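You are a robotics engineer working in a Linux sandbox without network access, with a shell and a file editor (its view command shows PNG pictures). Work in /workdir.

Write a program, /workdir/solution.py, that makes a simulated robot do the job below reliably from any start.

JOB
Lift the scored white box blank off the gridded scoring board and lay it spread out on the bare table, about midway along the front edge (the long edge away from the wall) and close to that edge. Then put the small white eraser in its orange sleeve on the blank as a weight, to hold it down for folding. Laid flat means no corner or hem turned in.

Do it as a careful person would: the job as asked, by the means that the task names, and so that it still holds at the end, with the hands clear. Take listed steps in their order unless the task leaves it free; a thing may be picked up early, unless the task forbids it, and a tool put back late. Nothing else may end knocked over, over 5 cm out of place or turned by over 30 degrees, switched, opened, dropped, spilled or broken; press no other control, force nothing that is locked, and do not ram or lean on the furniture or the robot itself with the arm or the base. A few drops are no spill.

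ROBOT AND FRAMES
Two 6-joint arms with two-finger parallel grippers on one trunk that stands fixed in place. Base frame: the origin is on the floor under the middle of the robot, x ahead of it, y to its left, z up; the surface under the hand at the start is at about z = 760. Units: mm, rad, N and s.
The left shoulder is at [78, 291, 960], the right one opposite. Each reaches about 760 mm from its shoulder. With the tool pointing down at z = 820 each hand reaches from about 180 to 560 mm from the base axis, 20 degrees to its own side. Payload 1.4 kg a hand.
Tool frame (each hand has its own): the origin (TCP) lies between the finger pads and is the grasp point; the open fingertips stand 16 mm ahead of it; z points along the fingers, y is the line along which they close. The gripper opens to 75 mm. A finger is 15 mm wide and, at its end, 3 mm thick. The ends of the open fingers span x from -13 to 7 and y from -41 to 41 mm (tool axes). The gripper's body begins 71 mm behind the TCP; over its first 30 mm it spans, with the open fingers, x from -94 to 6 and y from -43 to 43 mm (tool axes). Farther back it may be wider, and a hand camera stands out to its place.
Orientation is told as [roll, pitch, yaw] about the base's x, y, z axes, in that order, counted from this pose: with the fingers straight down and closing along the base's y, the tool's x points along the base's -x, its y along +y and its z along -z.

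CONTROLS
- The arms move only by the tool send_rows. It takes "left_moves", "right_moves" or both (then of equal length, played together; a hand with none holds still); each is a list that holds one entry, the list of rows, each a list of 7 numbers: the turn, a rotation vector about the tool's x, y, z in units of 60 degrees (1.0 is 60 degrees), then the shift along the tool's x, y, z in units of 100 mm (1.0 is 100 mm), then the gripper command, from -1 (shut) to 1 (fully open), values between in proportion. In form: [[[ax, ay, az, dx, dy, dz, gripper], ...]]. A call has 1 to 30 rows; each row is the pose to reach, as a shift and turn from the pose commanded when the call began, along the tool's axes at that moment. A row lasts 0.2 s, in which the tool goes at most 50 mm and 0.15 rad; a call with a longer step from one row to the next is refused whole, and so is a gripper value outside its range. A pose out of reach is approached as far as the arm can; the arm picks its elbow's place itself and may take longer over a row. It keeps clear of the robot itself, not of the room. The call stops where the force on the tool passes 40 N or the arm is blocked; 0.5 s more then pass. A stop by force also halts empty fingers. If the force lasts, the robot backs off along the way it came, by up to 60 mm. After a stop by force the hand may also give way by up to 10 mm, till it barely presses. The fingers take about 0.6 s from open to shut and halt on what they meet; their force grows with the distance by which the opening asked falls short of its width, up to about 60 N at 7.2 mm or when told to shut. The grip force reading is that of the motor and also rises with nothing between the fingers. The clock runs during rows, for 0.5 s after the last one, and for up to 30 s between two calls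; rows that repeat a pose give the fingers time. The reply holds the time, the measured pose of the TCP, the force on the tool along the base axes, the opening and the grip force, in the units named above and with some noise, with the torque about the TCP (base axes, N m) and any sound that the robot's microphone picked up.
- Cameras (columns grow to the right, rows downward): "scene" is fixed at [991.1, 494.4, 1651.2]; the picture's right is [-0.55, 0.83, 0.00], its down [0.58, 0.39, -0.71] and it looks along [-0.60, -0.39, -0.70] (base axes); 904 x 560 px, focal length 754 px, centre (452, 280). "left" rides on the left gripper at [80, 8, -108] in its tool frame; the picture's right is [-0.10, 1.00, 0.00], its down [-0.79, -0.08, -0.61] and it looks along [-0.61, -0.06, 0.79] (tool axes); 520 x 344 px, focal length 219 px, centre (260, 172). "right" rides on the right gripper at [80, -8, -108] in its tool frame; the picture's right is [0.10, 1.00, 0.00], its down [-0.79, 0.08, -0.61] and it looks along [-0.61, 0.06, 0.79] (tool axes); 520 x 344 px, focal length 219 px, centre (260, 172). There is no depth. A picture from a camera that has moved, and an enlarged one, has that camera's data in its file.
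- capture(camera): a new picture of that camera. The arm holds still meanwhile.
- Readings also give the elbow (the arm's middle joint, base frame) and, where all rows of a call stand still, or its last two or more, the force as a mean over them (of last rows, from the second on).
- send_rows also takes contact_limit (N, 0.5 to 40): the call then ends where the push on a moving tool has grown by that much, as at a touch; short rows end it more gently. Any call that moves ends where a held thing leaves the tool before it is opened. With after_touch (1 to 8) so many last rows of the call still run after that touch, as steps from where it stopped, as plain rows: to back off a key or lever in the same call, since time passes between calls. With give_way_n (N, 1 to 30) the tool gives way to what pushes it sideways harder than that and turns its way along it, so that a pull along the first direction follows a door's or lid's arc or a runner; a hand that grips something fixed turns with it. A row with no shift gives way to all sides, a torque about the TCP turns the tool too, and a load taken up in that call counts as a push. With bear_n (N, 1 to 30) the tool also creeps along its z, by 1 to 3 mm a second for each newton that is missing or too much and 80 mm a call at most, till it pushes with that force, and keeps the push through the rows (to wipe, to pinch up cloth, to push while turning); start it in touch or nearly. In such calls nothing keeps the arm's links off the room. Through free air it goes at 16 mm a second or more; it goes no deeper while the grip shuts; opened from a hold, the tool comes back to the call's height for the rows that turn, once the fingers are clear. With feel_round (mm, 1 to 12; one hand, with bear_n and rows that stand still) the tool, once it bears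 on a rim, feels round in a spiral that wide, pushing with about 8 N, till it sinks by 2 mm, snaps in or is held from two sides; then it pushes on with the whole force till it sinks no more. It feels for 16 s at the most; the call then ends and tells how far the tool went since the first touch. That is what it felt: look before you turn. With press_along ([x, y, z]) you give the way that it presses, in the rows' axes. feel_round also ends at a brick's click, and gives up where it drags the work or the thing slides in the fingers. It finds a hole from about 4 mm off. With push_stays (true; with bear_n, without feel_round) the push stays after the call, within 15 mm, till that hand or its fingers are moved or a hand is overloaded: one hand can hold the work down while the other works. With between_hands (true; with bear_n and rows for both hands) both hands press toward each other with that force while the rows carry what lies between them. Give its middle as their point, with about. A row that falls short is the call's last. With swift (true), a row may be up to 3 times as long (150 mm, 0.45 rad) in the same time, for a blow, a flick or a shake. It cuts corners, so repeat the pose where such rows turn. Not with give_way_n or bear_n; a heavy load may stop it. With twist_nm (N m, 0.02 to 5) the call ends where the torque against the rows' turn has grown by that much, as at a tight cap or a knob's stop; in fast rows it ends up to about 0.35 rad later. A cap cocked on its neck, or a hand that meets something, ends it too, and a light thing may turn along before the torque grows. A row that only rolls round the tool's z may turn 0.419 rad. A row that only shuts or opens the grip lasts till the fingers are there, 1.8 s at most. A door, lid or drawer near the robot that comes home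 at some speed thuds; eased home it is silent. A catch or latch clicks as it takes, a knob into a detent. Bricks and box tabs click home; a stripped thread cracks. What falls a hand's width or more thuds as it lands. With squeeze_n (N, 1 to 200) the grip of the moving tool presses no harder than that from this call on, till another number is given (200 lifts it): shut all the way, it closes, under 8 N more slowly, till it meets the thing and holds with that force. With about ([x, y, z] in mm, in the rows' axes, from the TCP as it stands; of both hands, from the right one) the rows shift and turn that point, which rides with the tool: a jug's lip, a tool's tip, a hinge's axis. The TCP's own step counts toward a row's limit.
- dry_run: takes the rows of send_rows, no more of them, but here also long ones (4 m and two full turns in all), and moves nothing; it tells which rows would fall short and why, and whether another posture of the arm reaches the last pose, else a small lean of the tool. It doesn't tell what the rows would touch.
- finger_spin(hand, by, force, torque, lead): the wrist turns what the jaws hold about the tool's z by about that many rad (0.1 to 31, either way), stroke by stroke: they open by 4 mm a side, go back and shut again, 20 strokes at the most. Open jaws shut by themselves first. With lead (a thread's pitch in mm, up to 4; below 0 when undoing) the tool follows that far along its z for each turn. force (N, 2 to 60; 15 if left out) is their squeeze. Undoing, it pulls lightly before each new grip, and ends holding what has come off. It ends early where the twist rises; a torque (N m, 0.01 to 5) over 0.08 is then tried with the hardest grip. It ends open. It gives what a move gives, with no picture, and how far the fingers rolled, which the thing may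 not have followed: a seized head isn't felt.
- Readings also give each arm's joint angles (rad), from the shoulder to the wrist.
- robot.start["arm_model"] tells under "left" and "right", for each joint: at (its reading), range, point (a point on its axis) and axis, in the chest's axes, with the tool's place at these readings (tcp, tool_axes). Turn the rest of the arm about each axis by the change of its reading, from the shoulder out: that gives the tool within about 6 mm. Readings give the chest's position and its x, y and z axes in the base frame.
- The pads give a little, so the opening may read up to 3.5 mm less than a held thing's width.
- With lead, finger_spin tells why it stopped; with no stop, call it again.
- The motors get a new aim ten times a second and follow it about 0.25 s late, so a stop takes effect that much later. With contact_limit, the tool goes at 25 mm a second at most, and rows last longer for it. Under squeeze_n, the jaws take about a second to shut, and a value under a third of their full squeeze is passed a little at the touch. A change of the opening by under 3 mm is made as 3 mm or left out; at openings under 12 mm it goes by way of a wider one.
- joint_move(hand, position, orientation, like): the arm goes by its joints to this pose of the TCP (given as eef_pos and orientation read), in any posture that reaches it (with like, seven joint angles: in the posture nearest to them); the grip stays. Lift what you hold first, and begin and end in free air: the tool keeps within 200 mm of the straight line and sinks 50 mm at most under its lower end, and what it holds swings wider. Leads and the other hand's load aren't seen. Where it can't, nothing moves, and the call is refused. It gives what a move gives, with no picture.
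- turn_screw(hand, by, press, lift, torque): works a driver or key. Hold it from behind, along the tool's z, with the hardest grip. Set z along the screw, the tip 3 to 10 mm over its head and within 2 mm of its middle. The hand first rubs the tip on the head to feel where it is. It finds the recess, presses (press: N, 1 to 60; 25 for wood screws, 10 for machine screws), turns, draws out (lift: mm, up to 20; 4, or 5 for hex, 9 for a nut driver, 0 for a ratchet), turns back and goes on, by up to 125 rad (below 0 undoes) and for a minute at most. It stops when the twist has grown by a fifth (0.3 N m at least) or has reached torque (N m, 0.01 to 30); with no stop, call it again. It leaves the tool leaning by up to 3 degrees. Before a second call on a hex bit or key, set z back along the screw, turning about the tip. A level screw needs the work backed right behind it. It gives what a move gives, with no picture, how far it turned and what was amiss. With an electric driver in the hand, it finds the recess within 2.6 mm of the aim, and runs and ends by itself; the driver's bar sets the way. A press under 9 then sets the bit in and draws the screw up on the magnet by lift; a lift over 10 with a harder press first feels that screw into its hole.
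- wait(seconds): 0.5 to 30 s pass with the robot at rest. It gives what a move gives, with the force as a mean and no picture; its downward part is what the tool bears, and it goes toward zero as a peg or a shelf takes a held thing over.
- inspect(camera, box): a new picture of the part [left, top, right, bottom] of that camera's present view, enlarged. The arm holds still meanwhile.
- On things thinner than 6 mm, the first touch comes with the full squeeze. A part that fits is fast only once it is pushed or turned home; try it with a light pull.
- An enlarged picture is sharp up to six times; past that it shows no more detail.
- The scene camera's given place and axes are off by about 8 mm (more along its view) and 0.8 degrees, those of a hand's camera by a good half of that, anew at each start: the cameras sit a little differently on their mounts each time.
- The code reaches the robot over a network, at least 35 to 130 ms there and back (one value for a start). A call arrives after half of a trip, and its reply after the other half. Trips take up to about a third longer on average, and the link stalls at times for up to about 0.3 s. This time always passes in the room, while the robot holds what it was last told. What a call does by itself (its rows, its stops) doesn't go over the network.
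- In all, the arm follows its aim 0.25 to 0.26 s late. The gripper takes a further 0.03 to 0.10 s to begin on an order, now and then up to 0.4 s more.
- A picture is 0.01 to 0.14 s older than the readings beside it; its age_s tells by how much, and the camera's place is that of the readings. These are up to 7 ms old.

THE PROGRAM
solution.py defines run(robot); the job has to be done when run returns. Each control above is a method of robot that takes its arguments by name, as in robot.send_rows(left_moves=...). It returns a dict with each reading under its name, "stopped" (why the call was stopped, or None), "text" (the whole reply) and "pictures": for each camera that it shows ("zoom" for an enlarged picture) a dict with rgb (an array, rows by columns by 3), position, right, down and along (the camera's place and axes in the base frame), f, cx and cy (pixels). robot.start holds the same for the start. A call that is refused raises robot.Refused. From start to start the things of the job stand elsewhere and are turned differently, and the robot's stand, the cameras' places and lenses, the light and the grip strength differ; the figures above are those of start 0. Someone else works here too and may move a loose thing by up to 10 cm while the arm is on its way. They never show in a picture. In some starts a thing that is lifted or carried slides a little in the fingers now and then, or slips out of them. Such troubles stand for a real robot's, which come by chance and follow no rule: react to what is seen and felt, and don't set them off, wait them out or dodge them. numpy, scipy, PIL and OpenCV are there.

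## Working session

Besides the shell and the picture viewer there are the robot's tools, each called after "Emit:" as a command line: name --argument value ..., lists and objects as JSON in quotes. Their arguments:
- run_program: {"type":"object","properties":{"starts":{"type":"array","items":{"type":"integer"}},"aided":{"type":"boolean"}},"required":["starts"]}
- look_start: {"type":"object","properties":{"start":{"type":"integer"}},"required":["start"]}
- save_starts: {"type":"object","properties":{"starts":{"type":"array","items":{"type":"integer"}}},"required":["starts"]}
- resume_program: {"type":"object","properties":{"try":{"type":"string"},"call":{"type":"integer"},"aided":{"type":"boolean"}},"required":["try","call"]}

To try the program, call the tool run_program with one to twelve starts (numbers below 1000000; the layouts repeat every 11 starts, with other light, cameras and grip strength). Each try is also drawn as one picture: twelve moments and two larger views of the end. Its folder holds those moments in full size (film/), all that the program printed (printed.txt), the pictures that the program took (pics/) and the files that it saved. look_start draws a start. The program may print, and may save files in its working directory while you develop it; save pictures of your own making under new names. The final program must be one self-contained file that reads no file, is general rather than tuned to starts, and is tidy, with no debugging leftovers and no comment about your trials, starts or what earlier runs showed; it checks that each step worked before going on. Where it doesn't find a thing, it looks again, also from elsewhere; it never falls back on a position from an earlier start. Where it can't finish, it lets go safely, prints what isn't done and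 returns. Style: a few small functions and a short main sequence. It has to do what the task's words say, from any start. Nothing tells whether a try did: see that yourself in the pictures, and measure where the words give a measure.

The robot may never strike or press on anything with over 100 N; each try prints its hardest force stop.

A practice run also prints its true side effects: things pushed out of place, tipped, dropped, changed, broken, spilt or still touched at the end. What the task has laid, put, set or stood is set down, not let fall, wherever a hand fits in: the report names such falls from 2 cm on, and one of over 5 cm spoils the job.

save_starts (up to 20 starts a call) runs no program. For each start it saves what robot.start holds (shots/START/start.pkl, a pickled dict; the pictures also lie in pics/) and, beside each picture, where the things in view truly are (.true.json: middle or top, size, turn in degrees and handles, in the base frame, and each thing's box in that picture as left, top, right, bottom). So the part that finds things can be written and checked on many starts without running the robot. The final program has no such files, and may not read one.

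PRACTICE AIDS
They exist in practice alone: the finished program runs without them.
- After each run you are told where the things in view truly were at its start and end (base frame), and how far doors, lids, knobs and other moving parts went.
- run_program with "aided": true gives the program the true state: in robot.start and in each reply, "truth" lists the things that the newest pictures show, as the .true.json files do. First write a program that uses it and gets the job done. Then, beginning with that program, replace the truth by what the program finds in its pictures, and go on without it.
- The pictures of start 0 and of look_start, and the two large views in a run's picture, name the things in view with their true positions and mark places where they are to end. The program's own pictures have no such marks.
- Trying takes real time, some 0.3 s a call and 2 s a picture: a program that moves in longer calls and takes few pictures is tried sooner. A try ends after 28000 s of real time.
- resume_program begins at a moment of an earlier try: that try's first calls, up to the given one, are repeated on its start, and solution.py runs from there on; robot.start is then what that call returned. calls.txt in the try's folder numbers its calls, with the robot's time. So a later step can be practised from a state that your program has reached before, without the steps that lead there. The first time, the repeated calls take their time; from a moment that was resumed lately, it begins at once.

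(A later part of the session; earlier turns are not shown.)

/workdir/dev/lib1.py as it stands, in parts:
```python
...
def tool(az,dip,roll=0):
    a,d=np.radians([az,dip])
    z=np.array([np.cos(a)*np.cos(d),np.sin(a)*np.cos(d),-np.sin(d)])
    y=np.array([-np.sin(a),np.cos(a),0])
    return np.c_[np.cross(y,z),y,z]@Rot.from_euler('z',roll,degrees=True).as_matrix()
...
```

Emit:
run_program --starts '[11,12,13,14,15,16,17,18,19,20,21]' --aided true

```text
start 11: the program ran to its end; ended at 21 s after 17 calls; force stops 0; side effects: none; picture: runs/006_start11/film.png
truly, at the start (base frame, mm): white box blank middle [720.0, 32.0, 779.0], its own corners [[600.0, 64.0, 779.0], [630.0, -52.0, 779.0], [839.0, 0.0, 779.0], [810.0, 117.0, 779.0]], 100% lying open; table front strip top [355.0, 0.0, 760.0], turned -90.0 degrees; eraser middle [507.0, 287.0, 766.0], turned 5.0 degrees; swing-out ruler middle [569.0, -162.0, 773.0], turned to 0.0 degrees (shut 88.0, open 0.0); orange box blank middle [615.0, 385.0, 760.0], its own corners [[510.0, 451.0, 761.0], [504.0, 330.0, 761.0], [720.0, 319.0, 761.0], [726.0, 439.0, 761.0]], 100% lying open; grid sheet middle [648.0, 1.0, 760.0], its own corners [[508.0, 217.0, 760.0], [508.0, -215.0, 760.0], [788.0, -215.0, 760.0], [788.0, 217.0, 760.0]], 100% lying open; clear guide rail middle [717.0, 148.0, 813.0], turned to 91.0 degrees (shut 0.0, open 92.0)
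truly, at the end (base frame, mm): white box blank middle [720.0, 32.0, 779.0], its own corners [[600.0, 64.0, 779.0], [630.0, -52.0, 779.0], [839.0, 0.0, 779.0], [810.0, 117.0, 779.0]], 100% lying open; table front strip top [355.0, 0.0, 760.0], turned -90.0 degrees; eraser middle [507.0, 287.0, 766.0], turned 5.0 degrees; swing-out ruler middle [569.0, -162.0, 773.0], turned to 0.0 degrees (shut 88.0, open 0.0); grid sheet middle [648.0, 1.0, 760.0], its own corners [[508.0, 217.0, 760.0], [508.0, -215.0, 760.0], [788.0, -215.0, 760.0], [788.0, 217.0, 760.0]], 100% lying open; folded paper slip middle [667.0, -301.0, 769.0], its own corners [[624.0, -282.0, 762.0], [659.0, -348.0, 762.0], [661.0, -347.0, 763.0], [626.0, -281.0, 763.0]], 52% lying open; folded scrap paper middle [663.0, -312.0, 763.0], its own corners [[604.0, -289.0, 760.0], [656.0, -375.0, 760.0], [656.0, -374.0, 761.0], [605.0, -289.0, 761.0]], 51% lying open; paper offcut middle [655.0, -321.0, 760.0], its own corners [[591.0, -316.0, 760.0], [629.0, -380.0, 760.0], [719.0, -326.0, 760.0], [681.0, -262.0, 760.0]], 100% lying open; scoring board middle [716.0, 33.0, 774.0], turned -90.0 degrees; pulpboard coaster middle [535.0, -440.0, 761.0], turned -88.0 degrees; rubber stamp middle [622.0, -455.0, 773.0], turned -81.0 degrees; gift box middle [885.0, -205.0, 780.0], turned -95.0 degrees; clear guide rail middle [717.0, 148.0, 813.0], turned to 91.0 degrees (shut 0.0, open 92.0); gift box middle [890.0, -100.0, 780.0], turned -86.0 degrees; cream card panel middle [865.0, -330.0, 760.0], its own corners [[827.0, -265.0, 760.0], [818.0, -390.0, 760.0], [903.0, -395.0, 760.0], [912.0, -271.0, 760.0]], 100% lying open; orange ink pad lid middle [708.0, -480.0, 776.0], turned to -0.0 degrees (shut 0.0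, open 150.0)
truly, parts that move: swing-out ruler turns from 88 (shut) to 0 (open) degrees: 0 at the start, 0 to 0 on the way, 0 at the end; clear guide rail turns from 0 (shut) to 92 (open) degrees: 91 at the start, 91 to 91 on the way, 91 at the end; punch lever turns from 0 (shut) to 8 (open) degrees: -0 at the start, -0 to -0 on the way, -0 at the end; scoring slider slides from 0 (shut) to 305 (open) mm: 0 at the start, 0 to 0 on the way, 0 at the end; orange ink pad lid turns from 0 (shut) to 150 (open) degrees: -0 at the start, -0 to -0 on the way, -0 at the end

start 12: the program ran to its end; ended at 22 s after 17 calls; force stops 0; side effects: none; picture: runs/006_start12/film.png
truly, at the start (base frame, mm): white box blank middle [720.0, 33.0, 779.0], its own corners [[600.0, 65.0, 779.0], [630.0, -52.0, 779.0], [839.0, 1.0, 779.0], [810.0, 118.0, 779.0]], 100% lying open; table front strip top [355.0, 0.0, 760.0], turned -90.0 degrees; eraser middle [500.0, 288.0, 766.0], turned -35.0 degrees; swing-out ruler middle [569.0, -162.0, 773.0], turned to 0.0 degrees (shut 88.0, open 0.0); orange box blank middle [615.0, 385.0, 760.0], its own corners [[510.0, 451.0, 761.0], [504.0, 330.0, 761.0], [720.0, 319.0, 761.0], [726.0, 440.0, 761.0]], 100% lying open; clear guide rail middle [717.0, 149.0, 813.0], turned to 91.0 degrees (shut 0.0, open 92.0); grid sheet middle [648.0, 1.0, 760.0], its own corners [[508.0, 217.0, 760.0], [508.0, -215.0, 760.0], [788.0, -215.0, 760.0], [788.0, 217.0, 760.0]], 100% lying open; scoring board middle [716.0, 33.0, 774.0], turned -90.0 degrees
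truly, at the end (base frame, mm): white box blank middle [720.0, 33.0, 779.0], its own corners [[600.0, 65.0, 779.0], [630.0, -52.0, 779.0], [839.0, 1.0, 779.0], [810.0, 118.0, 779.0]], 100% lying open; table front strip top [355.0, 0.0, 760.0], turned -90.0 degrees; eraser middle [500.0, 288.0, 766.0], turned -35.0 degrees; swing-out ruler middle [569.0, -162.0, 773.0], turned to 0.0 degrees (shut 88.0, open 0.0); grid sheet middle [648.0, 1.0, 760.0], its own corners [[508.0, 217.0, 760.0], [508.0, -215.0, 760.0], [788.0, -215.0, 760.0], [788.0, 217.0, 760.0]], 100% lying open; folded paper slip middle [667.0, -301.0, 769.0], its own corners [[624.0, -281.0, 762.0], [659.0, -348.0, 762.0], [661.0, -347.0, 763.0], [626.0, -281.0, 763.0]], 52% lying open; folded scrap paper middle [664.0, -312.0, 763.0], its own corners [[604.0, -289.0, 760.0], [656.0, -375.0, 760.0], [656.0, -374.0, 761.0], [605.0, -289.0, 761.0]], 51% lying open; paper offcut middle [655.0, -321.0, 760.0], its own corners [[591.0, -316.0, 760.0], [629.0, -380.0, 760.0], [719.0, -326.0, 760.0], [681.0, -262.0, 760.0]], 100% lying open; scoring board middle [716.0, 33.0, 774.0], turned -90.0 degrees; pulpboard coaster middle [535.0, -440.0, 761.0], turned -88.0 degrees; rubber stamp middle [622.0, -455.0, 773.0], turned -81.0 degrees; gift box middle [885.0, -205.0, 780.0], turned -95.0 degrees; clear guide rail middle [717.0, 149.0, 813.0], turned to 91.0 degrees (shut 0.0, open 92.0); gift box middle [890.0, -100.0, 780.0], turned -86.0 degrees; cream card panel middle [865.0, -330.0, 760.0], its own corners [[827.0, -265.0, 760.0], [818.0, -389.0, 760.0], [903.0, -395.0, 760.0], [912.0, -271.0, 760.0]], 100% lying open; orange ink pad lid middle [708.0, -480.0, 776.0], turned to -0.0 degrees (shut 0.0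, open 150.0)
truly, parts that move: swing-out ruler turns from 88 (shut) to 0 (open) degrees: 0 at the start, 0 to 0 on the way, 0 at the end; clear guide rail turns from 0 (shut) to 92 (open) degrees: 91 at the start, 91 to 91 on the way, 91 at the end; punch lever turns from 0 (shut) to 8 (open) degrees: -0 at the start, -0 to -0 on the way, -0 at the end; scoring button slides from 0 (shut) to 2 (open) mm: -0 at the start, -0 to -0 on the way, -0 at the end; scoring slider slides from 0 (shut) to 305 (open) mm: 0 at the start, 0 to 0 on the way, 0 at the end; orange ink pad lid turns from 0 (shut) to 150 (open) degrees: -0 at the start, -0 to -0 on the way, -0 at the end

start 13: the program ran to its end; ended at 21 s after 17 calls; force stops 0; side effects: none; picture: runs/006_start13/film.png
truly, at the start (base frame, mm): white box blank middle [620.0, 32.0, 779.0], its own corners [[500.0, 64.0, 779.0], [530.0, -52.0, 779.0], [739.0, 0.0, 779.0], [710.0, 117.0, 779.0]], 100% lying open; table front strip top [255.0, 0.0, 760.0], turned -90.0 degrees; eraser middle [385.0, 333.0, 766.0], turned 98.0 degrees; orange box blank middle [515.0, 385.0, 760.0], its own corners [[410.0, 451.0, 761.0], [404.0, 330.0, 761.0], [620.0, 319.0, 761.0], [626.0, 439.0, 761.0]], 100% lying open; swing-out ruler middle [469.0, -162.0, 773.0], turned to 0.0 degrees (shut 88.0, open 0.0); clear guide rail middle [617.0, 148.0, 813.0], turned to 91.0 degrees (shut 0.0, open 92.0); grid sheet middle [548.0, 1.0, 760.0], its own corners [[408.0, 217.0, 760.0], [408.0, -215.0, 760.0], [688.0, -215.0, 760.0], [688.0, 217.0, 760.0]], 100% lying open; scoring board middle [616.0, 33.0, 774.0], turned -90.0 degrees; scored card base middle [510.0, 545.0, 760.0], its own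 corners [[400.0, 611.0, 761.0], [405.0, 471.0, 761.0], [620.0, 479.0, 761.0], [616.0, 618.0, 761.0]], 100% lying open; glue stick cap middle [690.0, 470.0, 839.0], turned -70.0 degrees; yellow card strip middle [735.0, 305.0, 760.0], its own corners [[664.0, 322.0, 761.0], [667.0, 278.0, 761.0], [806.0, 287.0, 761.0], [803.0, 332.0, 761.0]], 100% lying open; glue stick middle [690.0, 470.0, 801.0], turned -70.0 degrees; scoring button middle [774.0, 161.0, 822.0], slid to -0.0 (shut 0.0, open 2.0); scoring slider middle [774.0, 154.0, 822.0], slid to 0.0 (shut 0.0, open 305.0); folded paper slip middle [567.0, -301.0, 769.0], its own corners [[524.0, -282.0, 762.0], [559.0, -348.0, 762.0], [561.0, -347.0, 763.0], [526.0, -281.0, 763.0]], 52% lying open
truly, at the end (base frame, mm): white box blank middle [620.0, 32.0, 779.0], its own corners [[500.0, 64.0, 779.0], [530.0, -52.0, 779.0], [739.0, 0.0, 779.0], [710.0, 117.0, 779.0]], 100% lying open; table front strip top [255.0, 0.0, 760.0], turned -90.0 degrees; eraser middle [385.0, 333.0, 766.0], turned 98.0 degrees; swing-out ruler middle [469.0, -162.0, 773.0], turned to 0.0 degrees (shut 88.0, open 0.0); grid sheet middle [548.0, 1.0, 760.0], its own corners [[408.0, 217.0, 760.0], [408.0, -215.0, 760.0], [688.0, -215.0, 760.0], [688.0, 217.0, 760.0]], 100% lying open; folded paper slip middle [567.0, -301.0, 769.0], its own corners [[524.0, -282.0, 762.0], [559.0, -348.0, 762.0], [561.0, -347.0, 763.0], [526.0, -281.0, 763.0]], 52% lying open; folded scrap paper middle [563.0, -312.0, 763.0], its own corners [[504.0, -289.0, 760.0], [556.0, -375.0, 760.0], [556.0, -374.0, 761.0], [505.0, -289.0, 761.0]], 51% lying open; paper offcut middle [555.0, -321.0, 760.0], its own corners [[491.0, -316.0, 760.0], [529.0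, -380.0, 760.0], [619.0, -326.0, 760.0], [581.0, -262.0, 760.0]], 100% lying open; scoring board middle [616.0, 33.0, 774.0], turned -90.0 degrees; orange box blank middle [515.0, 385.0, 760.0], its own corners [[410.0, 451.0, 761.0], [404.0, 330.0, 761.0], [620.0, 319.0, 761.0], [626.0, 439.0, 761.0]], 100% lying open; clear guide rail middle [617.0, 148.0, 813.0], turned to 91.0 degrees (shut 0.0, open 92.0); pulpboard coaster middle [435.0, -440.0, 761.0], turned -88.0 degrees; rubber stamp middle [522.0, -455.0, 773.0], turned -81.0 degrees; scored card base middle [510.0, 545.0, 760.0], its own corners [[400.0, 611.0, 761.0], [405.0, 471.0, 761.0], [620.0, 479.0, 761.0], [616.0, 618.0, 761.0]], 100% lying open; gift box middle [790.0, -100.0, 780.0], turned -86.0 degrees; gift box middle [785.0, -205.0, 780.0], turned -95.0 degrees
truly, parts that move: swing-out ruler turns from 88 (shut) to 0 (open) degrees: 0 at the start, 0 to 0 on the way, 0 at the end; clear guide rail turns from 0 (shut) to 92 (open) degrees: 91 at the start, 91 to 91 on the way, 91 at the end; scoring button slides from 0 (shut) to 2 (open) mm: -0 at the start, -0 to -0 on the way, -0 at the end; scoring slider slides from 0 (shut) to 305 (open) mm: 0 at the start, 0 to 0 on the way, 0 at the end; orange ink pad lid turns from 0 (shut) to 150 (open) degrees: -0 at the start, -0 to -0 on the way, -0 at the end; black ink pad lid turns from 0 (shut) to 150 (open) degrees: -0 at the start, -0 to -0 on the way, -0 at the end; punch lever turns from 0 (shut) to 8 (open) degrees: -0 at the start, -0 to -0 on the way, -0 at the end

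start 14: the program ran to its end; ended at 22 s after 17 calls; force stops 0; side effects: none; picture: runs/006_start14/film.png
truly, at the start (base frame, mm): white box blank middle [670.0, 32.0, 779.0], its own corners [[550.0, 64.0, 779.0], [580.0, -52.0, 779.0], [789.0, 0.0, 779.0], [760.0, 117.0, 779.0]], 100% lying open; table front strip top [305.0, 0.0, 760.0], turned -90.0 degrees; eraser middle [499.0, 259.0, 766.0], turned -134.0 degrees; swing-out ruler middle [519.0, -162.0, 773.0], turned to 0.0 degrees (shut 88.0, open 0.0); orange box blank middle [565.0, 385.0, 760.0], its own corners [[460.0, 451.0, 761.0], [454.0, 330.0, 761.0], [670.0, 319.0, 761.0], [676.0, 439.0, 761.0]], 100% lying open; clear guide rail middle [667.0, 148.0, 813.0], turned to 91.0 degrees (shut 0.0, open 92.0); grid sheet middle [598.0, 1.0, 760.0], its own corners [[458.0, 217.0, 760.0], [458.0, -215.0, 760.0], [738.0, -215.0, 760.0], [738.0, 217.0, 760.0]], 100% lying open; scoring board middle [666.0, 33.0, 774.0], turned -90.0 degrees; scored card base middle [560.0, 545.0, 760.0], its own corners [[450.0, 611.0, 761.0], [455.0, 471.0, 761.0], [670.0, 479.0, 761.0], [666.0, 618.0, 761.0]], 100% lying open
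truly, at the end (base frame, mm): white box blank middle [670.0, 32.0, 779.0], its own corners [[550.0, 64.0, 779.0], [580.0, -52.0, 779.0], [789.0, 0.0, 779.0], [760.0, 117.0, 779.0]], 100% lying open; table front strip top [305.0, 0.0, 760.0], turned -90.0 degrees; eraser middle [499.0, 259.0, 766.0], turned -134.0 degrees; swing-out ruler middle [519.0, -162.0, 773.0], turned to 0.0 degrees (shut 88.0, open 0.0); grid sheet middle [598.0, 1.0, 760.0], its own corners [[458.0, 217.0, 760.0], [458.0, -215.0, 760.0], [738.0, -215.0, 760.0], [738.0, 217.0, 760.0]], 100% lying open; folded paper slip middle [617.0, -301.0, 769.0], its own corners [[574.0, -282.0, 762.0], [609.0, -348.0, 762.0], [611.0, -347.0, 763.0], [576.0, -281.0, 763.0]], 52% lying open; folded scrap paper middle [613.0, -312.0, 763.0], its own corners [[554.0, -289.0, 760.0], [606.0, -375.0, 760.0], [606.0, -374.0, 761.0], [555.0, -289.0, 761.0]], 51% lying open; paper offcut middle [605.0, -321.0, 760.0], its own corners [[541.0, -316.0, 760.0], [579.0, -380.0, 760.0], [669.0, -326.0, 760.0], [631.0, -262.0, 760.0]], 100% lying open; scoring board middle [666.0, 33.0, 774.0], turned -90.0 degrees; pulpboard coaster middle [485.0, -440.0, 761.0], turned -88.0 degrees; clear guide rail middle [667.0, 148.0, 813.0], turned to 91.0 degrees (shut 0.0, open 92.0); rubber stamp middle [572.0, -455.0, 773.0], turned -81.0 degrees; gift box middle [835.0, -205.0, 780.0], turned -95.0 degrees; gift box middle [840.0, -100.0, 780.0], turned -86.0 degrees; orange box blank middle [565.0, 385.0, 760.0], its own corners [[460.0, 451.0, 761.0], [454.0, 330.0, 761.0], [670.0, 319.0, 761.0], [676.0, 439.0, 761.0]], 100% lying open; cream card panel middle [815.0, -330.0, 760.0], its own corners [[777.0, -265.0, 760.0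], [768.0, -390.0, 760.0], [853.0, -395.0, 760.0], [862.0, -271.0, 760.0]], 100% lying open
truly, parts that move: swing-out ruler turns from 88 (shut) to 0 (open) degrees: 0 at the start, 0 to 0 on the way, 0 at the end; clear guide rail turns from 0 (shut) to 92 (open) degrees: 91 at the start, 91 to 91 on the way, 91 at the end; scoring button slides from 0 (shut) to 2 (open) mm: -0 at the start, -0 to -0 on the way, -0 at the end; scoring slider slides from 0 (shut) to 305 (open) mm: 0 at the start, 0 to 0 on the way, 0 at the end; punch lever turns from 0 (shut) to 8 (open) degrees: -0 at the start, -0 to -0 on the way, -0 at the end

start 15: the program ran to its end; ended at 22 s after 17 calls; force stops 0; side effects: none; picture: runs/006_start15/film.png
truly, at the start (base frame, mm): white box blank middle [670.0, 32.0, 779.0], its own corners [[550.0, 64.0, 779.0], [580.0, -52.0, 779.0], [789.0, 0.0, 779.0], [760.0, 117.0, 779.0]], 100% lying open; table front strip top [305.0, 0.0, 760.0], turned -90.0 degrees; eraser middle [522.0, 287.0, 766.0], turned -174.0 degrees; orange box blank middle [565.0, 385.0, 760.0], its own corners [[460.0, 451.0, 761.0], [454.0, 330.0, 761.0], [670.0, 319.0, 761.0], [676.0, 439.0, 761.0]], 100% lying open; swing-out ruler middle [519.0, -162.0, 773.0], turned to 0.0 degrees (shut 88.0, open 0.0); clear guide rail middle [667.0, 148.0, 813.0], turned to 91.0 degrees (shut 0.0, open 92.0); grid sheet middle [598.0, 1.0, 760.0], its own corners [[458.0, 217.0, 760.0], [458.0, -215.0, 760.0], [738.0, -215.0, 760.0], [738.0, 217.0, 760.0]], 100% lying open; scored card base middle [560.0, 545.0, 760.0], its own corners [[450.0, 611.0, 761.0], [455.0, 471.0, 761.0], [670.0, 479.0, 761.0], [666.0, 618.0, 761.0]],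 100% lying open; scoring board middle [666.0, 33.0, 774.0], turned -90.0 degrees
truly, at the end (base frame, mm): white box blank middle [670.0, 32.0, 779.0], its own corners [[550.0, 64.0, 779.0], [580.0, -52.0, 779.0], [789.0, 0.0, 779.0], [760.0, 117.0, 779.0]], 100% lying open; table front strip top [305.0, 0.0, 760.0], turned -90.0 degrees; eraser middle [522.0, 287.0, 766.0], turned -174.0 degrees; swing-out ruler middle [519.0, -162.0, 773.0], turned to 0.0 degrees (shut 88.0, open 0.0); grid sheet middle [598.0, 1.0, 760.0], its own corners [[458.0, 217.0, 760.0], [458.0, -215.0, 760.0], [738.0, -215.0, 760.0], [738.0, 217.0, 760.0]], 100% lying open; folded paper slip middle [617.0, -301.0, 769.0], its own corners [[574.0, -282.0, 762.0], [609.0, -348.0, 762.0], [611.0, -347.0, 763.0], [576.0, -281.0, 763.0]], 52% lying open; folded scrap paper middle [613.0, -312.0, 763.0], its own corners [[554.0, -289.0, 760.0], [606.0, -375.0, 760.0], [606.0, -374.0, 761.0], [555.0, -289.0, 761.0]], 51% lying open; paper offcut middle [605.0, -321.0, 760.0], its own corners [[541.0, -316.0, 760.0], [579.0, -380.0, 760.0], [669.0, -326.0, 760.0], [631.0, -262.0, 760.0]], 100% lying open; scoring board middle [666.0, 33.0, 774.0], turned -90.0 degrees; pulpboard coaster middle [485.0, -440.0, 761.0], turned -88.0 degrees; rubber stamp middle [572.0, -455.0, 773.0], turned -81.0 degrees; clear guide rail middle [667.0, 148.0, 813.0], turned to 91.0 degrees (shut 0.0, open 92.0); gift box middle [835.0, -205.0, 780.0], turned -95.0 degrees; gift box middle [840.0, -100.0, 780.0], turned -86.0 degrees; orange box blank middle [565.0, 385.0, 760.0], its own corners [[460.0, 451.0, 761.0], [454.0, 330.0, 761.0], [670.0, 319.0, 761.0], [676.0, 439.0, 761.0]], 100% lying open; cream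 card panel middle [815.0, -330.0, 760.0], its own corners [[777.0, -265.0, 760.0], [768.0, -390.0, 760.0], [853.0, -395.0, 760.0], [862.0, -271.0, 760.0]], 100% lying open
truly, parts that move: swing-out ruler turns from 88 (shut) to 0 (open) degrees: 0 at the start, 0 to 0 on the way, 0 at the end; clear guide rail turns from 0 (shut) to 92 (open) degrees: 91 at the start, 91 to 91 on the way, 91 at the end; punch lever turns from 0 (shut) to 8 (open) degrees: -0 at the start, -0 to -0 on the way, -0 at the end; scoring button slides from 0 (shut) to 2 (open) mm: -0 at the start, -0 to -0 on the way, -0 at the end; scoring slider slides from 0 (shut) to 305 (open) mm: 0 at the start, 0 to 0 on the way, 0 at the end

start 16: the program ran to its end; ended at 20 s after 17 calls; force stops 0; side effects: none; picture: runs/006_start16/film.png
truly, at the start (base frame, mm): white box blank middle [670.0, 32.0, 779.0], its own corners [[550.0, 64.0, 779.0], [580.0, -52.0, 779.0], [789.0, 0.0, 779.0], [760.0, 117.0, 779.0]], 100% lying open; table front strip top [305.0, 0.0, 760.0], turned -90.0 degrees; eraser middle [469.0, 290.0, 766.0], turned -2.0 degrees; swing-out ruler middle [519.0, -162.0, 773.0], turned to 0.0 degrees (shut 88.0, open 0.0); grid sheet middle [598.0, 1.0, 760.0], its own corners [[458.0, 217.0, 760.0], [458.0, -215.0, 760.0], [738.0, -215.0, 760.0], [738.0, 217.0, 760.0]], 100% lying open; orange box blank middle [565.0, 385.0, 760.0], its own corners [[460.0, 451.0, 761.0], [454.0, 330.0, 761.0], [670.0, 319.0, 761.0], [676.0, 439.0, 761.0]], 100% lying open; clear guide rail middle [667.0, 148.0, 813.0], turned to 91.0 degrees (shut 0.0, open 92.0); scoring board middle [666.0, 33.0, 774.0], turned -90.0 degrees
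truly, at the end (base frame, mm): white box blank middle [670.0, 32.0, 779.0], its own corners [[550.0, 64.0, 779.0], [580.0, -52.0, 779.0], [789.0, 0.0, 779.0], [760.0, 117.0, 779.0]], 100% lying open; eraser middle [469.0, 290.0, 766.0], turned -2.0 degrees; swing-out ruler middle [519.0, -162.0, 773.0], turned to 0.0 degrees (shut 88.0, open 0.0); grid sheet middle [598.0, 1.0, 760.0], its own corners [[458.0, 217.0, 760.0], [458.0, -215.0, 760.0], [738.0, -215.0, 760.0], [738.0, 217.0, 760.0]], 100% lying open; folded paper slip middle [617.0, -301.0, 769.0], its own corners [[574.0, -282.0, 762.0], [609.0, -348.0, 762.0], [611.0, -347.0, 763.0], [576.0, -281.0, 763.0]], 52% lying open; folded scrap paper middle [613.0, -312.0, 763.0], its own corners [[554.0, -289.0, 760.0], [606.0, -375.0, 760.0], [606.0, -374.0, 761.0], [555.0, -289.0, 761.0]], 51% lying open; paper offcut middle [605.0, -321.0, 760.0], its own corners [[541.0, -316.0, 760.0], [579.0, -380.0, 760.0], [669.0, -326.0, 760.0], [631.0, -262.0, 760.0]], 100% lying open; scoring board middle [666.0, 33.0, 774.0], turned -90.0 degrees; pulpboard coaster middle [485.0, -440.0, 761.0], turned -88.0 degrees; rubber stamp middle [572.0, -455.0, 773.0], turned -81.0 degrees; clear guide rail middle [667.0, 148.0, 813.0], turned to 91.0 degrees (shut 0.0, open 92.0); gift box middle [835.0, -205.0, 780.0], turned -95.0 degrees; gift box middle [840.0, -100.0, 780.0], turned -86.0 degrees; orange box blank middle [565.0, 385.0, 760.0], its own corners [[460.0, 451.0, 761.0], [454.0, 330.0, 761.0], [670.0, 319.0, 761.0], [676.0, 439.0, 761.0]], 100% lying open; cream card panel middle [815.0, -330.0, 760.0], its own corners [[777.0, -265.0, 760.0], [768.0, -390.0, 760.0], [853.0, -395.0, 760.0], [862.0, -271.0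, 760.0]], 100% lying open; orange ink pad lid middle [658.0, -480.0, 776.0], turned to -0.0 degrees (shut 0.0, open 150.0)
truly, parts that move: swing-out ruler turns from 88 (shut) to 0 (open) degrees: 0 at the start, 0 to 0 on the way, 0 at the end; clear guide rail turns from 0 (shut) to 92 (open) degrees: 91 at the start, 91 to 91 on the way, 91 at the end; punch lever turns from 0 (shut) to 8 (open) degrees: -0 at the start, -0 to -0 on the way, -0 at the end; scoring button slides from 0 (shut) to 2 (open) mm: -0 at the start, -0 to -0 on the way, -0 at the end; orange ink pad lid turns from 0 (shut) to 150 (open) degrees: -0 at the start, -0 to -0 on the way, -0 at the end

start 17: the program ran to its end; ended at 21 s after 17 calls; force stops 0; side effects: none; picture: runs/006_start17/film.png
truly, at the start (base frame, mm): white box blank middle [670.0, 82.0, 779.0], its own corners [[550.0, 114.0, 779.0], [580.0, -2.0, 779.0], [789.0, 50.0, 779.0], [760.0, 167.0, 779.0]], 100% lying open; table front strip top [305.0, 50.0, 760.0], turned -90.0 degrees; eraser middle [445.0, 313.0, 766.0], turned 37.0 degrees; swing-out ruler middle [519.0, -112.0, 773.0], turned to 0.0 degrees (shut 88.0, open 0.0); orange box blank middle [565.0, 435.0, 760.0], its own corners [[460.0, 501.0, 761.0], [454.0, 380.0, 761.0], [670.0, 369.0, 761.0], [676.0, 489.0, 761.0]], 100% lying open; clear guide rail middle [667.0, 198.0, 813.0], turned to 91.0 degrees (shut 0.0, open 92.0); grid sheet middle [598.0, 51.0, 760.0], its own corners [[458.0, 267.0, 760.0], [458.0, -165.0, 760.0], [738.0, -165.0, 760.0], [738.0, 267.0, 760.0]], 100% lying open; scoring board middle [666.0, 83.0, 774.0], turned -90.0 degrees
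truly, at the end (base frame, mm): white box blank middle [670.0, 82.0, 779.0], its own corners [[550.0, 114.0, 779.0], [580.0, -2.0, 779.0], [789.0, 50.0, 779.0], [760.0, 167.0, 779.0]], 100% lying open; table front strip top [305.0, 50.0, 760.0], turned -90.0 degrees; eraser middle [445.0, 313.0, 766.0], turned 37.0 degrees; swing-out ruler middle [519.0, -112.0, 773.0], turned to 0.0 degrees (shut 88.0, open 0.0); grid sheet middle [598.0, 51.0, 760.0], its own corners [[458.0, 267.0, 760.0], [458.0, -165.0, 760.0], [738.0, -165.0, 760.0], [738.0, 267.0, 760.0]], 100% lying open; folded paper slip middle [617.0, -251.0, 769.0], its own corners [[574.0, -232.0, 762.0], [609.0, -298.0, 762.0], [611.0, -297.0, 763.0], [576.0, -231.0, 763.0]], 52% lying open; folded scrap paper middle [613.0, -262.0, 763.0], its own corners [[554.0, -239.0, 760.0], [606.0, -325.0, 760.0], [606.0, -324.0, 761.0], [555.0, -239.0, 761.0]], 51% lying open; paper offcut middle [605.0, -271.0, 760.0], its own corners [[541.0, -266.0, 760.0], [579.0, -330.0, 760.0], [669.0, -276.0, 760.0], [631.0, -212.0, 760.0]], 100% lying open; scoring board middle [666.0, 83.0, 774.0], turned -90.0 degrees; pulpboard coaster middle [485.0, -390.0, 761.0], turned -88.0 degrees; clear guide rail middle [667.0, 198.0, 813.0], turned to 91.0 degrees (shut 0.0, open 92.0); gift box middle [835.0, -155.0, 780.0], turned -95.0 degrees; gift box middle [840.0, -50.0, 780.0], turned -86.0 degrees; rubber stamp middle [572.0, -405.0, 773.0], turned -81.0 degrees; orange box blank middle [565.0, 435.0, 760.0], its own corners [[460.0, 501.0, 761.0], [454.0, 380.0, 761.0], [670.0, 369.0, 761.0], [676.0, 489.0, 761.0]], 100% lying open; cream card panel middle [815.0, -280.0, 760.0], its own corners [[777.0, -215.0, 760.0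], [768.0, -340.0, 760.0], [853.0, -345.0, 760.0], [862.0, -221.0, 760.0]], 100% lying open
truly, parts that move: swing-out ruler turns from 88 (shut) to 0 (open) degrees: 0 at the start, 0 to 0 on the way, 0 at the end; clear guide rail turns from 0 (shut) to 92 (open) degrees: 91 at the start, 91 to 91 on the way, 91 at the end; scoring button slides from 0 (shut) to 2 (open) mm: -0 at the start, -0 to -0 on the way, -0 at the end; scoring slider slides from 0 (shut) to 305 (open) mm: 0 at the start, 0 to 0 on the way, 0 at the end; orange ink pad lid turns from 0 (shut) to 150 (open) degrees: -0 at the start, -0 to -0 on the way, -0 at the end

start 18: the program ran to its end; ended at 21 s after 17 calls; force stops 0; side effects: none; picture: runs/006_start18/film.png
truly, at the start (base frame, mm): white box blank middle [670.0, 33.0, 779.0], its own corners [[550.0, 65.0, 779.0], [580.0, -52.0, 779.0], [789.0, 1.0, 779.0], [760.0, 118.0, 779.0]], 100% lying open; table front strip top [305.0, 0.0, 760.0], turned -90.0 degrees; eraser middle [630.0, 246.0, 766.0], turned -32.0 degrees; swing-out ruler middle [519.0, -162.0, 773.0], turned to 0.0 degrees (shut 88.0, open 0.0); orange box blank middle [565.0, 385.0, 760.0], its own corners [[460.0, 451.0, 761.0], [454.0, 330.0, 761.0], [670.0, 319.0, 761.0], [676.0, 440.0, 761.0]], 100% lying open; clear guide rail middle [667.0, 149.0, 813.0], turned to 91.0 degrees (shut 0.0, open 92.0); grid sheet middle [598.0, 1.0, 760.0], its own corners [[458.0, 217.0, 760.0], [458.0, -215.0, 760.0], [738.0, -215.0, 760.0], [738.0, 217.0, 760.0]], 100% lying open; scoring board middle [666.0, 33.0, 774.0], turned -90.0 degrees
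truly, at the end (base frame, mm): white box blank middle [670.0, 33.0, 779.0], its own corners [[550.0, 65.0, 779.0], [580.0, -52.0, 779.0], [789.0, 1.0, 779.0], [760.0, 118.0, 779.0]], 100% lying open; table front strip top [305.0, 0.0, 760.0], turned -90.0 degrees; eraser middle [630.0, 246.0, 766.0], turned -32.0 degrees; swing-out ruler middle [519.0, -162.0, 773.0], turned to 0.0 degrees (shut 88.0, open 0.0); grid sheet middle [598.0, 1.0, 760.0], its own corners [[458.0, 217.0, 760.0], [458.0, -215.0, 760.0], [738.0, -215.0, 760.0], [738.0, 217.0, 760.0]], 100% lying open; folded paper slip middle [617.0, -301.0, 769.0], its own corners [[574.0, -281.0, 762.0], [609.0, -348.0, 762.0], [611.0, -347.0, 763.0], [576.0, -281.0, 763.0]], 52% lying open; folded scrap paper middle [614.0, -312.0, 763.0], its own corners [[554.0, -289.0, 760.0], [606.0, -375.0, 760.0], [606.0, -374.0, 761.0], [555.0, -289.0, 761.0]], 51% lying open; paper offcut middle [605.0, -321.0, 760.0], its own corners [[541.0, -316.0, 760.0], [579.0, -380.0, 760.0], [669.0, -326.0, 760.0], [631.0, -262.0, 760.0]], 100% lying open; scoring board middle [666.0, 33.0, 774.0], turned -90.0 degrees; clear guide rail middle [667.0, 149.0, 813.0], turned to 91.0 degrees (shut 0.0, open 92.0); gift box middle [840.0, -100.0, 780.0], turned -86.0 degrees; gift box middle [835.0, -205.0, 780.0], turned -95.0 degrees; pulpboard coaster middle [485.0, -440.0, 761.0], turned -88.0 degrees; rubber stamp middle [572.0, -455.0, 773.0], turned -81.0 degrees; orange box blank middle [565.0, 385.0, 760.0], its own corners [[460.0, 451.0, 761.0], [454.0, 330.0, 761.0], [670.0, 319.0, 761.0], [676.0, 440.0, 761.0]], 100% lying open; cream card panel middle [815.0, -330.0, 760.0], its own corners [[777.0, -265.0, 760.0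], [768.0, -389.0, 760.0], [853.0, -395.0, 760.0], [862.0, -271.0, 760.0]], 100% lying open
truly, parts that move: swing-out ruler turns from 88 (shut) to 0 (open) degrees: 0 at the start, 0 to 0 on the way, 0 at the end; clear guide rail turns from 0 (shut) to 92 (open) degrees: 91 at the start, 91 to 91 on the way, 91 at the end; punch lever turns from 0 (shut) to 8 (open) degrees: -0 at the start, -0 to -0 on the way, -0 at the end; scoring button slides from 0 (shut) to 2 (open) mm: -0 at the start, -0 to -0 on the way, -0 at the end; scoring slider slides from 0 (shut) to 305 (open) mm: 0 at the start, 0 to 0 on the way, 0 at the end

start 19: the program ran to its end; ended at 22 s after 17 calls; force stops 0; side effects: none; picture: runs/006_start19/film.png
truly, at the start (base frame, mm): white box blank middle [720.0, 83.0, 779.0], its own corners [[600.0, 115.0, 779.0], [630.0, -2.0, 779.0], [839.0, 51.0, 779.0], [810.0, 168.0, 779.0]], 100% lying open; table front strip top [355.0, 50.0, 760.0], turned -90.0 degrees; eraser middle [557.0, 342.0, 766.0], turned 169.0 degrees; swing-out ruler middle [569.0, -112.0, 773.0], turned to 0.0 degrees (shut 88.0, open 0.0); orange box blank middle [615.0, 435.0, 760.0], its own corners [[510.0, 501.0, 761.0], [504.0, 380.0, 761.0], [720.0, 369.0, 761.0], [726.0, 490.0, 761.0]], 100% lying open; clear guide rail middle [717.0, 199.0, 813.0], turned to 91.0 degrees (shut 0.0, open 92.0); grid sheet middle [648.0, 51.0, 760.0], its own corners [[508.0, 267.0, 760.0], [508.0, -165.0, 760.0], [788.0, -165.0, 760.0], [788.0, 267.0, 760.0]], 100% lying open
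truly, at the end (base frame, mm): white box blank middle [720.0, 83.0, 779.0], its own corners [[600.0, 115.0, 779.0], [630.0, -2.0, 779.0], [839.0, 51.0, 779.0], [810.0, 168.0, 779.0]], 100% lying open; table front strip top [355.0, 50.0, 760.0], turned -90.0 degrees; eraser middle [557.0, 342.0, 766.0], turned 169.0 degrees; swing-out ruler middle [569.0, -112.0, 773.0], turned to 0.0 degrees (shut 88.0, open 0.0); folded paper slip middle [667.0, -251.0, 769.0], its own corners [[624.0, -231.0, 762.0], [659.0, -298.0, 762.0], [661.0, -297.0, 763.0], [626.0, -231.0, 763.0]], 52% lying open; grid sheet middle [648.0, 51.0, 760.0], its own corners [[508.0, 267.0, 760.0], [508.0, -165.0, 760.0], [788.0, -165.0, 760.0], [788.0, 267.0, 760.0]], 100% lying open; folded scrap paper middle [664.0, -262.0, 763.0], its own corners [[604.0, -239.0, 760.0], [656.0, -325.0, 760.0], [656.0, -324.0, 761.0], [605.0, -239.0, 761.0]], 51% lying open; paper offcut middle [655.0, -271.0, 760.0], its own corners [[591.0, -266.0, 760.0], [629.0, -330.0, 760.0], [719.0, -276.0, 760.0], [681.0, -212.0, 760.0]], 100% lying open; scoring board middle [716.0, 83.0, 774.0], turned -90.0 degrees; pulpboard coaster middle [535.0, -390.0, 761.0], turned -88.0 degrees; rubber stamp middle [622.0, -405.0, 773.0], turned -81.0 degrees; gift box middle [885.0, -155.0, 780.0], turned -95.0 degrees; gift box middle [890.0, -50.0, 780.0], turned -86.0 degrees; clear guide rail middle [717.0, 199.0, 813.0], turned to 91.0 degrees (shut 0.0, open 92.0); cream card panel middle [865.0, -280.0, 760.0], its own corners [[827.0, -215.0, 760.0], [818.0, -339.0, 760.0], [903.0, -345.0, 760.0], [912.0, -221.0, 760.0]], 100% lying open; orange ink pad lid middle [708.0, -430.0, 776.0], turned to -0.0 degrees (shut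 0.0, open 150.0)
truly, parts that move: swing-out ruler turns from 88 (shut) to 0 (open) degrees: 0 at the start, 0 to 0 on the way, 0 at the end; clear guide rail turns from 0 (shut) to 92 (open) degrees: 91 at the start, 91 to 91 on the way, 91 at the end; punch lever turns from 0 (shut) to 8 (open) degrees: -0 at the start, -0 to -0 on the way, -0 at the end; scoring slider slides from 0 (shut) to 305 (open) mm: 0 at the start, 0 to 0 on the way, 0 at the end; scoring button slides from 0 (shut) to 2 (open) mm: -0 at the start, -0 to -0 on the way, -0 at the end; orange ink pad lid turns from 0 (shut) to 150 (open) degrees: -0 at the start, -0 to -0 on the way, -0 at the end

start 20: the program ran to its end; ended at 21 s after 17 calls; force stops 0; side effects: none; picture: runs/006_start20/film.png
truly, at the start (base frame, mm): white box blank middle [670.0, 32.0, 779.0], its own corners [[550.0, 64.0, 779.0], [580.0, -52.0, 779.0], [789.0, 0.0, 779.0], [760.0, 117.0, 779.0]], 100% lying open; table front strip top [305.0, 0.0, 760.0], turned -90.0 degrees; eraser middle [517.0, 282.0, 766.0], turned -162.0 degrees; swing-out ruler middle [519.0, -162.0, 773.0], turned to 0.0 degrees (shut 88.0, open 0.0); grid sheet middle [598.0, 1.0, 760.0], its own corners [[458.0, 217.0, 760.0], [458.0, -215.0, 760.0], [738.0, -215.0, 760.0], [738.0, 217.0, 760.0]], 100% lying open; orange box blank middle [565.0, 385.0, 760.0], its own corners [[460.0, 451.0, 761.0], [454.0, 330.0, 761.0], [670.0, 319.0, 761.0], [676.0, 439.0, 761.0]], 100% lying open; clear guide rail middle [667.0, 148.0, 813.0], turned to 91.0 degrees (shut 0.0, open 92.0)
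truly, at the end (base frame, mm): white box blank middle [670.0, 32.0, 779.0], its own corners [[550.0, 64.0, 779.0], [580.0, -52.0, 779.0], [789.0, 0.0, 779.0], [760.0, 117.0, 779.0]], 100% lying open; table front strip top [305.0, 0.0, 760.0], turned -90.0 degrees; eraser middle [517.0, 282.0, 766.0], turned -162.0 degrees; swing-out ruler middle [519.0, -162.0, 773.0], turned to 0.0 degrees (shut 88.0, open 0.0); grid sheet middle [598.0, 1.0, 760.0], its own corners [[458.0, 217.0, 760.0], [458.0, -215.0, 760.0], [738.0, -215.0, 760.0], [738.0, 217.0, 760.0]], 100% lying open; folded paper slip middle [617.0, -301.0, 769.0], its own corners [[574.0, -282.0, 762.0], [609.0, -348.0, 762.0], [611.0, -347.0, 763.0], [576.0, -281.0, 763.0]], 52% lying open; folded scrap paper middle [613.0, -312.0, 763.0], its own corners [[554.0, -289.0, 760.0], [606.0, -375.0, 760.0], [606.0, -374.0, 761.0], [555.0, -289.0, 761.0]], 51% lying open; paper offcut middle [605.0, -321.0, 760.0], its own corners [[541.0, -316.0, 760.0], [579.0, -380.0, 760.0], [669.0, -326.0, 760.0], [631.0, -262.0, 760.0]], 100% lying open; scoring board middle [666.0, 33.0, 774.0], turned -90.0 degrees; pulpboard coaster middle [485.0, -440.0, 761.0], turned -88.0 degrees; clear guide rail middle [667.0, 148.0, 813.0], turned to 91.0 degrees (shut 0.0, open 92.0); rubber stamp middle [572.0, -455.0, 773.0], turned -81.0 degrees; gift box middle [835.0, -205.0, 780.0], turned -95.0 degrees; gift box middle [840.0, -100.0, 780.0], turned -86.0 degrees; orange box blank middle [565.0, 385.0, 760.0], its own corners [[460.0, 451.0, 761.0], [454.0, 330.0, 761.0], [670.0, 319.0, 761.0], [676.0, 439.0, 761.0]], 100% lying open; cream card panel middle [815.0, -330.0, 760.0], its own corners [[777.0, -265.0, 760.0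], [768.0, -390.0, 760.0], [853.0, -395.0, 760.0], [862.0, -271.0, 760.0]], 100% lying open
truly, parts that move: swing-out ruler turns from 88 (shut) to 0 (open) degrees: 0 at the start, 0 to 0 on the way, 0 at the end; clear guide rail turns from 0 (shut) to 92 (open) degrees: 91 at the start, 91 to 91 on the way, 91 at the end; scoring button slides from 0 (shut) to 2 (open) mm: -0 at the start, -0 to -0 on the way, -0 at the end; scoring slider slides from 0 (shut) to 305 (open) mm: 0 at the start, 0 to 0 on the way, 0 at the end; punch lever turns from 0 (shut) to 8 (open) degrees: -0 at the start, -0 to -0 on the way, -0 at the end

start 21: the program ran to its end; ended at 21 s after 17 calls; force stops 0; side effects: none; picture: runs/006_start21/film.png
truly, at the start (base frame, mm): white box blank middle [670.0, 32.0, 779.0], its own corners [[550.0, 64.0, 779.0], [580.0, -52.0, 779.0], [789.0, 0.0, 779.0], [760.0, 117.0, 779.0]], 100% lying open; table front strip top [305.0, 0.0, 760.0], turned -90.0 degrees; eraser middle [505.0, 262.0, 766.0], turned -21.0 degrees; swing-out ruler middle [519.0, -162.0, 773.0], turned to 0.0 degrees (shut 88.0, open 0.0); orange box blank middle [565.0, 385.0, 760.0], its own corners [[460.0, 451.0, 761.0], [454.0, 330.0, 761.0], [670.0, 319.0, 761.0], [676.0, 439.0, 761.0]], 100% lying open; clear guide rail middle [667.0, 148.0, 813.0], turned to 91.0 degrees (shut 0.0, open 92.0); grid sheet middle [598.0, 1.0, 760.0], its own corners [[458.0, 217.0, 760.0], [458.0, -215.0, 760.0], [738.0, -215.0, 760.0], [738.0, 217.0, 760.0]], 100% lying open; scored card base middle [560.0, 545.0, 760.0], its own corners [[450.0, 611.0, 761.0], [455.0, 471.0, 761.0], [670.0, 479.0, 761.0], [666.0, 618.0, 761.0]],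 100% lying open; scoring board middle [666.0, 33.0, 774.0], turned -90.0 degrees
truly, at the end (base frame, mm): white box blank middle [670.0, 32.0, 779.0], its own corners [[550.0, 64.0, 779.0], [580.0, -52.0, 779.0], [789.0, 0.0, 779.0], [760.0, 117.0, 779.0]], 100% lying open; table front strip top [305.0, 0.0, 760.0], turned -90.0 degrees; eraser middle [505.0, 262.0, 766.0], turned -21.0 degrees; swing-out ruler middle [519.0, -162.0, 773.0], turned to 0.0 degrees (shut 88.0, open 0.0); grid sheet middle [598.0, 1.0, 760.0], its own corners [[458.0, 217.0, 760.0], [458.0, -215.0, 760.0], [738.0, -215.0, 760.0], [738.0, 217.0, 760.0]], 100% lying open; folded paper slip middle [617.0, -301.0, 769.0], its own corners [[574.0, -282.0, 762.0], [609.0, -348.0, 762.0], [611.0, -347.0, 763.0], [576.0, -281.0, 763.0]], 52% lying open; folded scrap paper middle [613.0, -312.0, 763.0], its own corners [[554.0, -289.0, 760.0], [606.0, -375.0, 760.0], [606.0, -374.0, 761.0], [555.0, -289.0, 761.0]], 51% lying open; paper offcut middle [605.0, -321.0, 760.0], its own corners [[541.0, -316.0, 760.0], [579.0, -380.0, 760.0], [669.0, -326.0, 760.0], [631.0, -262.0, 760.0]], 100% lying open; scoring board middle [666.0, 33.0, 774.0], turned -90.0 degrees; pulpboard coaster middle [485.0, -440.0, 761.0], turned -88.0 degrees; clear guide rail middle [667.0, 148.0, 813.0], turned to 91.0 degrees (shut 0.0, open 92.0); gift box middle [835.0, -205.0, 780.0], turned -95.0 degrees; gift box middle [840.0, -100.0, 780.0], turned -86.0 degrees; orange box blank middle [565.0, 385.0, 760.0], its own corners [[460.0, 451.0, 761.0], [454.0, 330.0, 761.0], [670.0, 319.0, 761.0], [676.0, 439.0, 761.0]], 100% lying open; cream card panel middle [815.0, -330.0, 760.0], its own corners [[777.0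, -265.0, 760.0], [768.0, -390.0, 760.0], [853.0, -395.0, 760.0], [862.0, -271.0, 760.0]], 100% lying open; scored card base middle [560.0, 545.0, 760.0], its own corners [[450.0, 611.0, 761.0], [455.0, 471.0, 761.0], [670.0, 479.0, 761.0], [666.0, 618.0, 761.0]], 100% lying open
truly, parts that move: swing-out ruler turns from 88 (shut) to 0 (open) degrees: 0 at the start, 0 to 0 on the way, 0 at the end; clear guide rail turns from 0 (shut) to 92 (open) degrees: 91 at the start, 91 to 91 on the way, 91 at the end; punch lever turns from 0 (shut) to 8 (open) degrees: -0 at the start, -0 to -0 on the way, -0 at the end; scoring button slides from 0 (shut) to 2 (open) mm: -0 at the start, -0 to -0 on the way, -0 at the end; scoring slider slides from 0 (shut) to 305 (open) mm: 0 at the start, 0 to 0 on the way, 0 at the end; orange ink pad lid turns from 0 (shut) to 150 (open) degrees: -0 at the start, -0 to -0 on the way, -0 at the end
```

```bash
cd /workdir/dev
cat > ds.py <<'E'
import pickle,numpy as np,cv2,glob
def load(run='006'):
    return {int(f.split('start')[1].split('/')[0]):pickle.load(open(f,'rb')) for f in sorted(glob.glob(f'/workdir/runs/{run}_start*/data.pkl'))}
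def mont(ims,cols,w,out='/tmp/m0.png'):
    ims=[cv2.resize(np.ascontiguousarray(i if i.ndim==3 else np.dstack([i]*3)).astype(np.uint8),(w,int(i.shape[0]*w/i.shape[1])),interpolation=cv2.INTER_AREA if i.shape[1]>w else cv2.INTER_CUBIC) for i in ims]
    h=max(i.shape[0] for i in ims);W=np.zeros((h*((len(ims)+cols-1)//cols),cols*w,3),np.uint8)
    for j,i in enumerate(ims): W[(j//cols)*h:(j//cols)*h+i.shape[0],(j%cols)*w:(j%cols+1)*w]=i
    cv2.imwrite(out,W[...,::-1])
def tr(d,name):
    for t in d['truth']:
        if t['name']==name: return t
E
python3 -c "
from ds import *
D=load()
mont([D[s][k]['pic']['rgb'] for s in (11,13,18) for k in ('endL','endR','erA','erB','A','Az','B','Bz')],4,480)
mont([D[s]['Bz']['pic']['rgb'] for s in D]+[D[s]['C']['pic']['rgb'] for s in D],5,390,'/tmp/m1.png')
"
```

```text
(no output)
```

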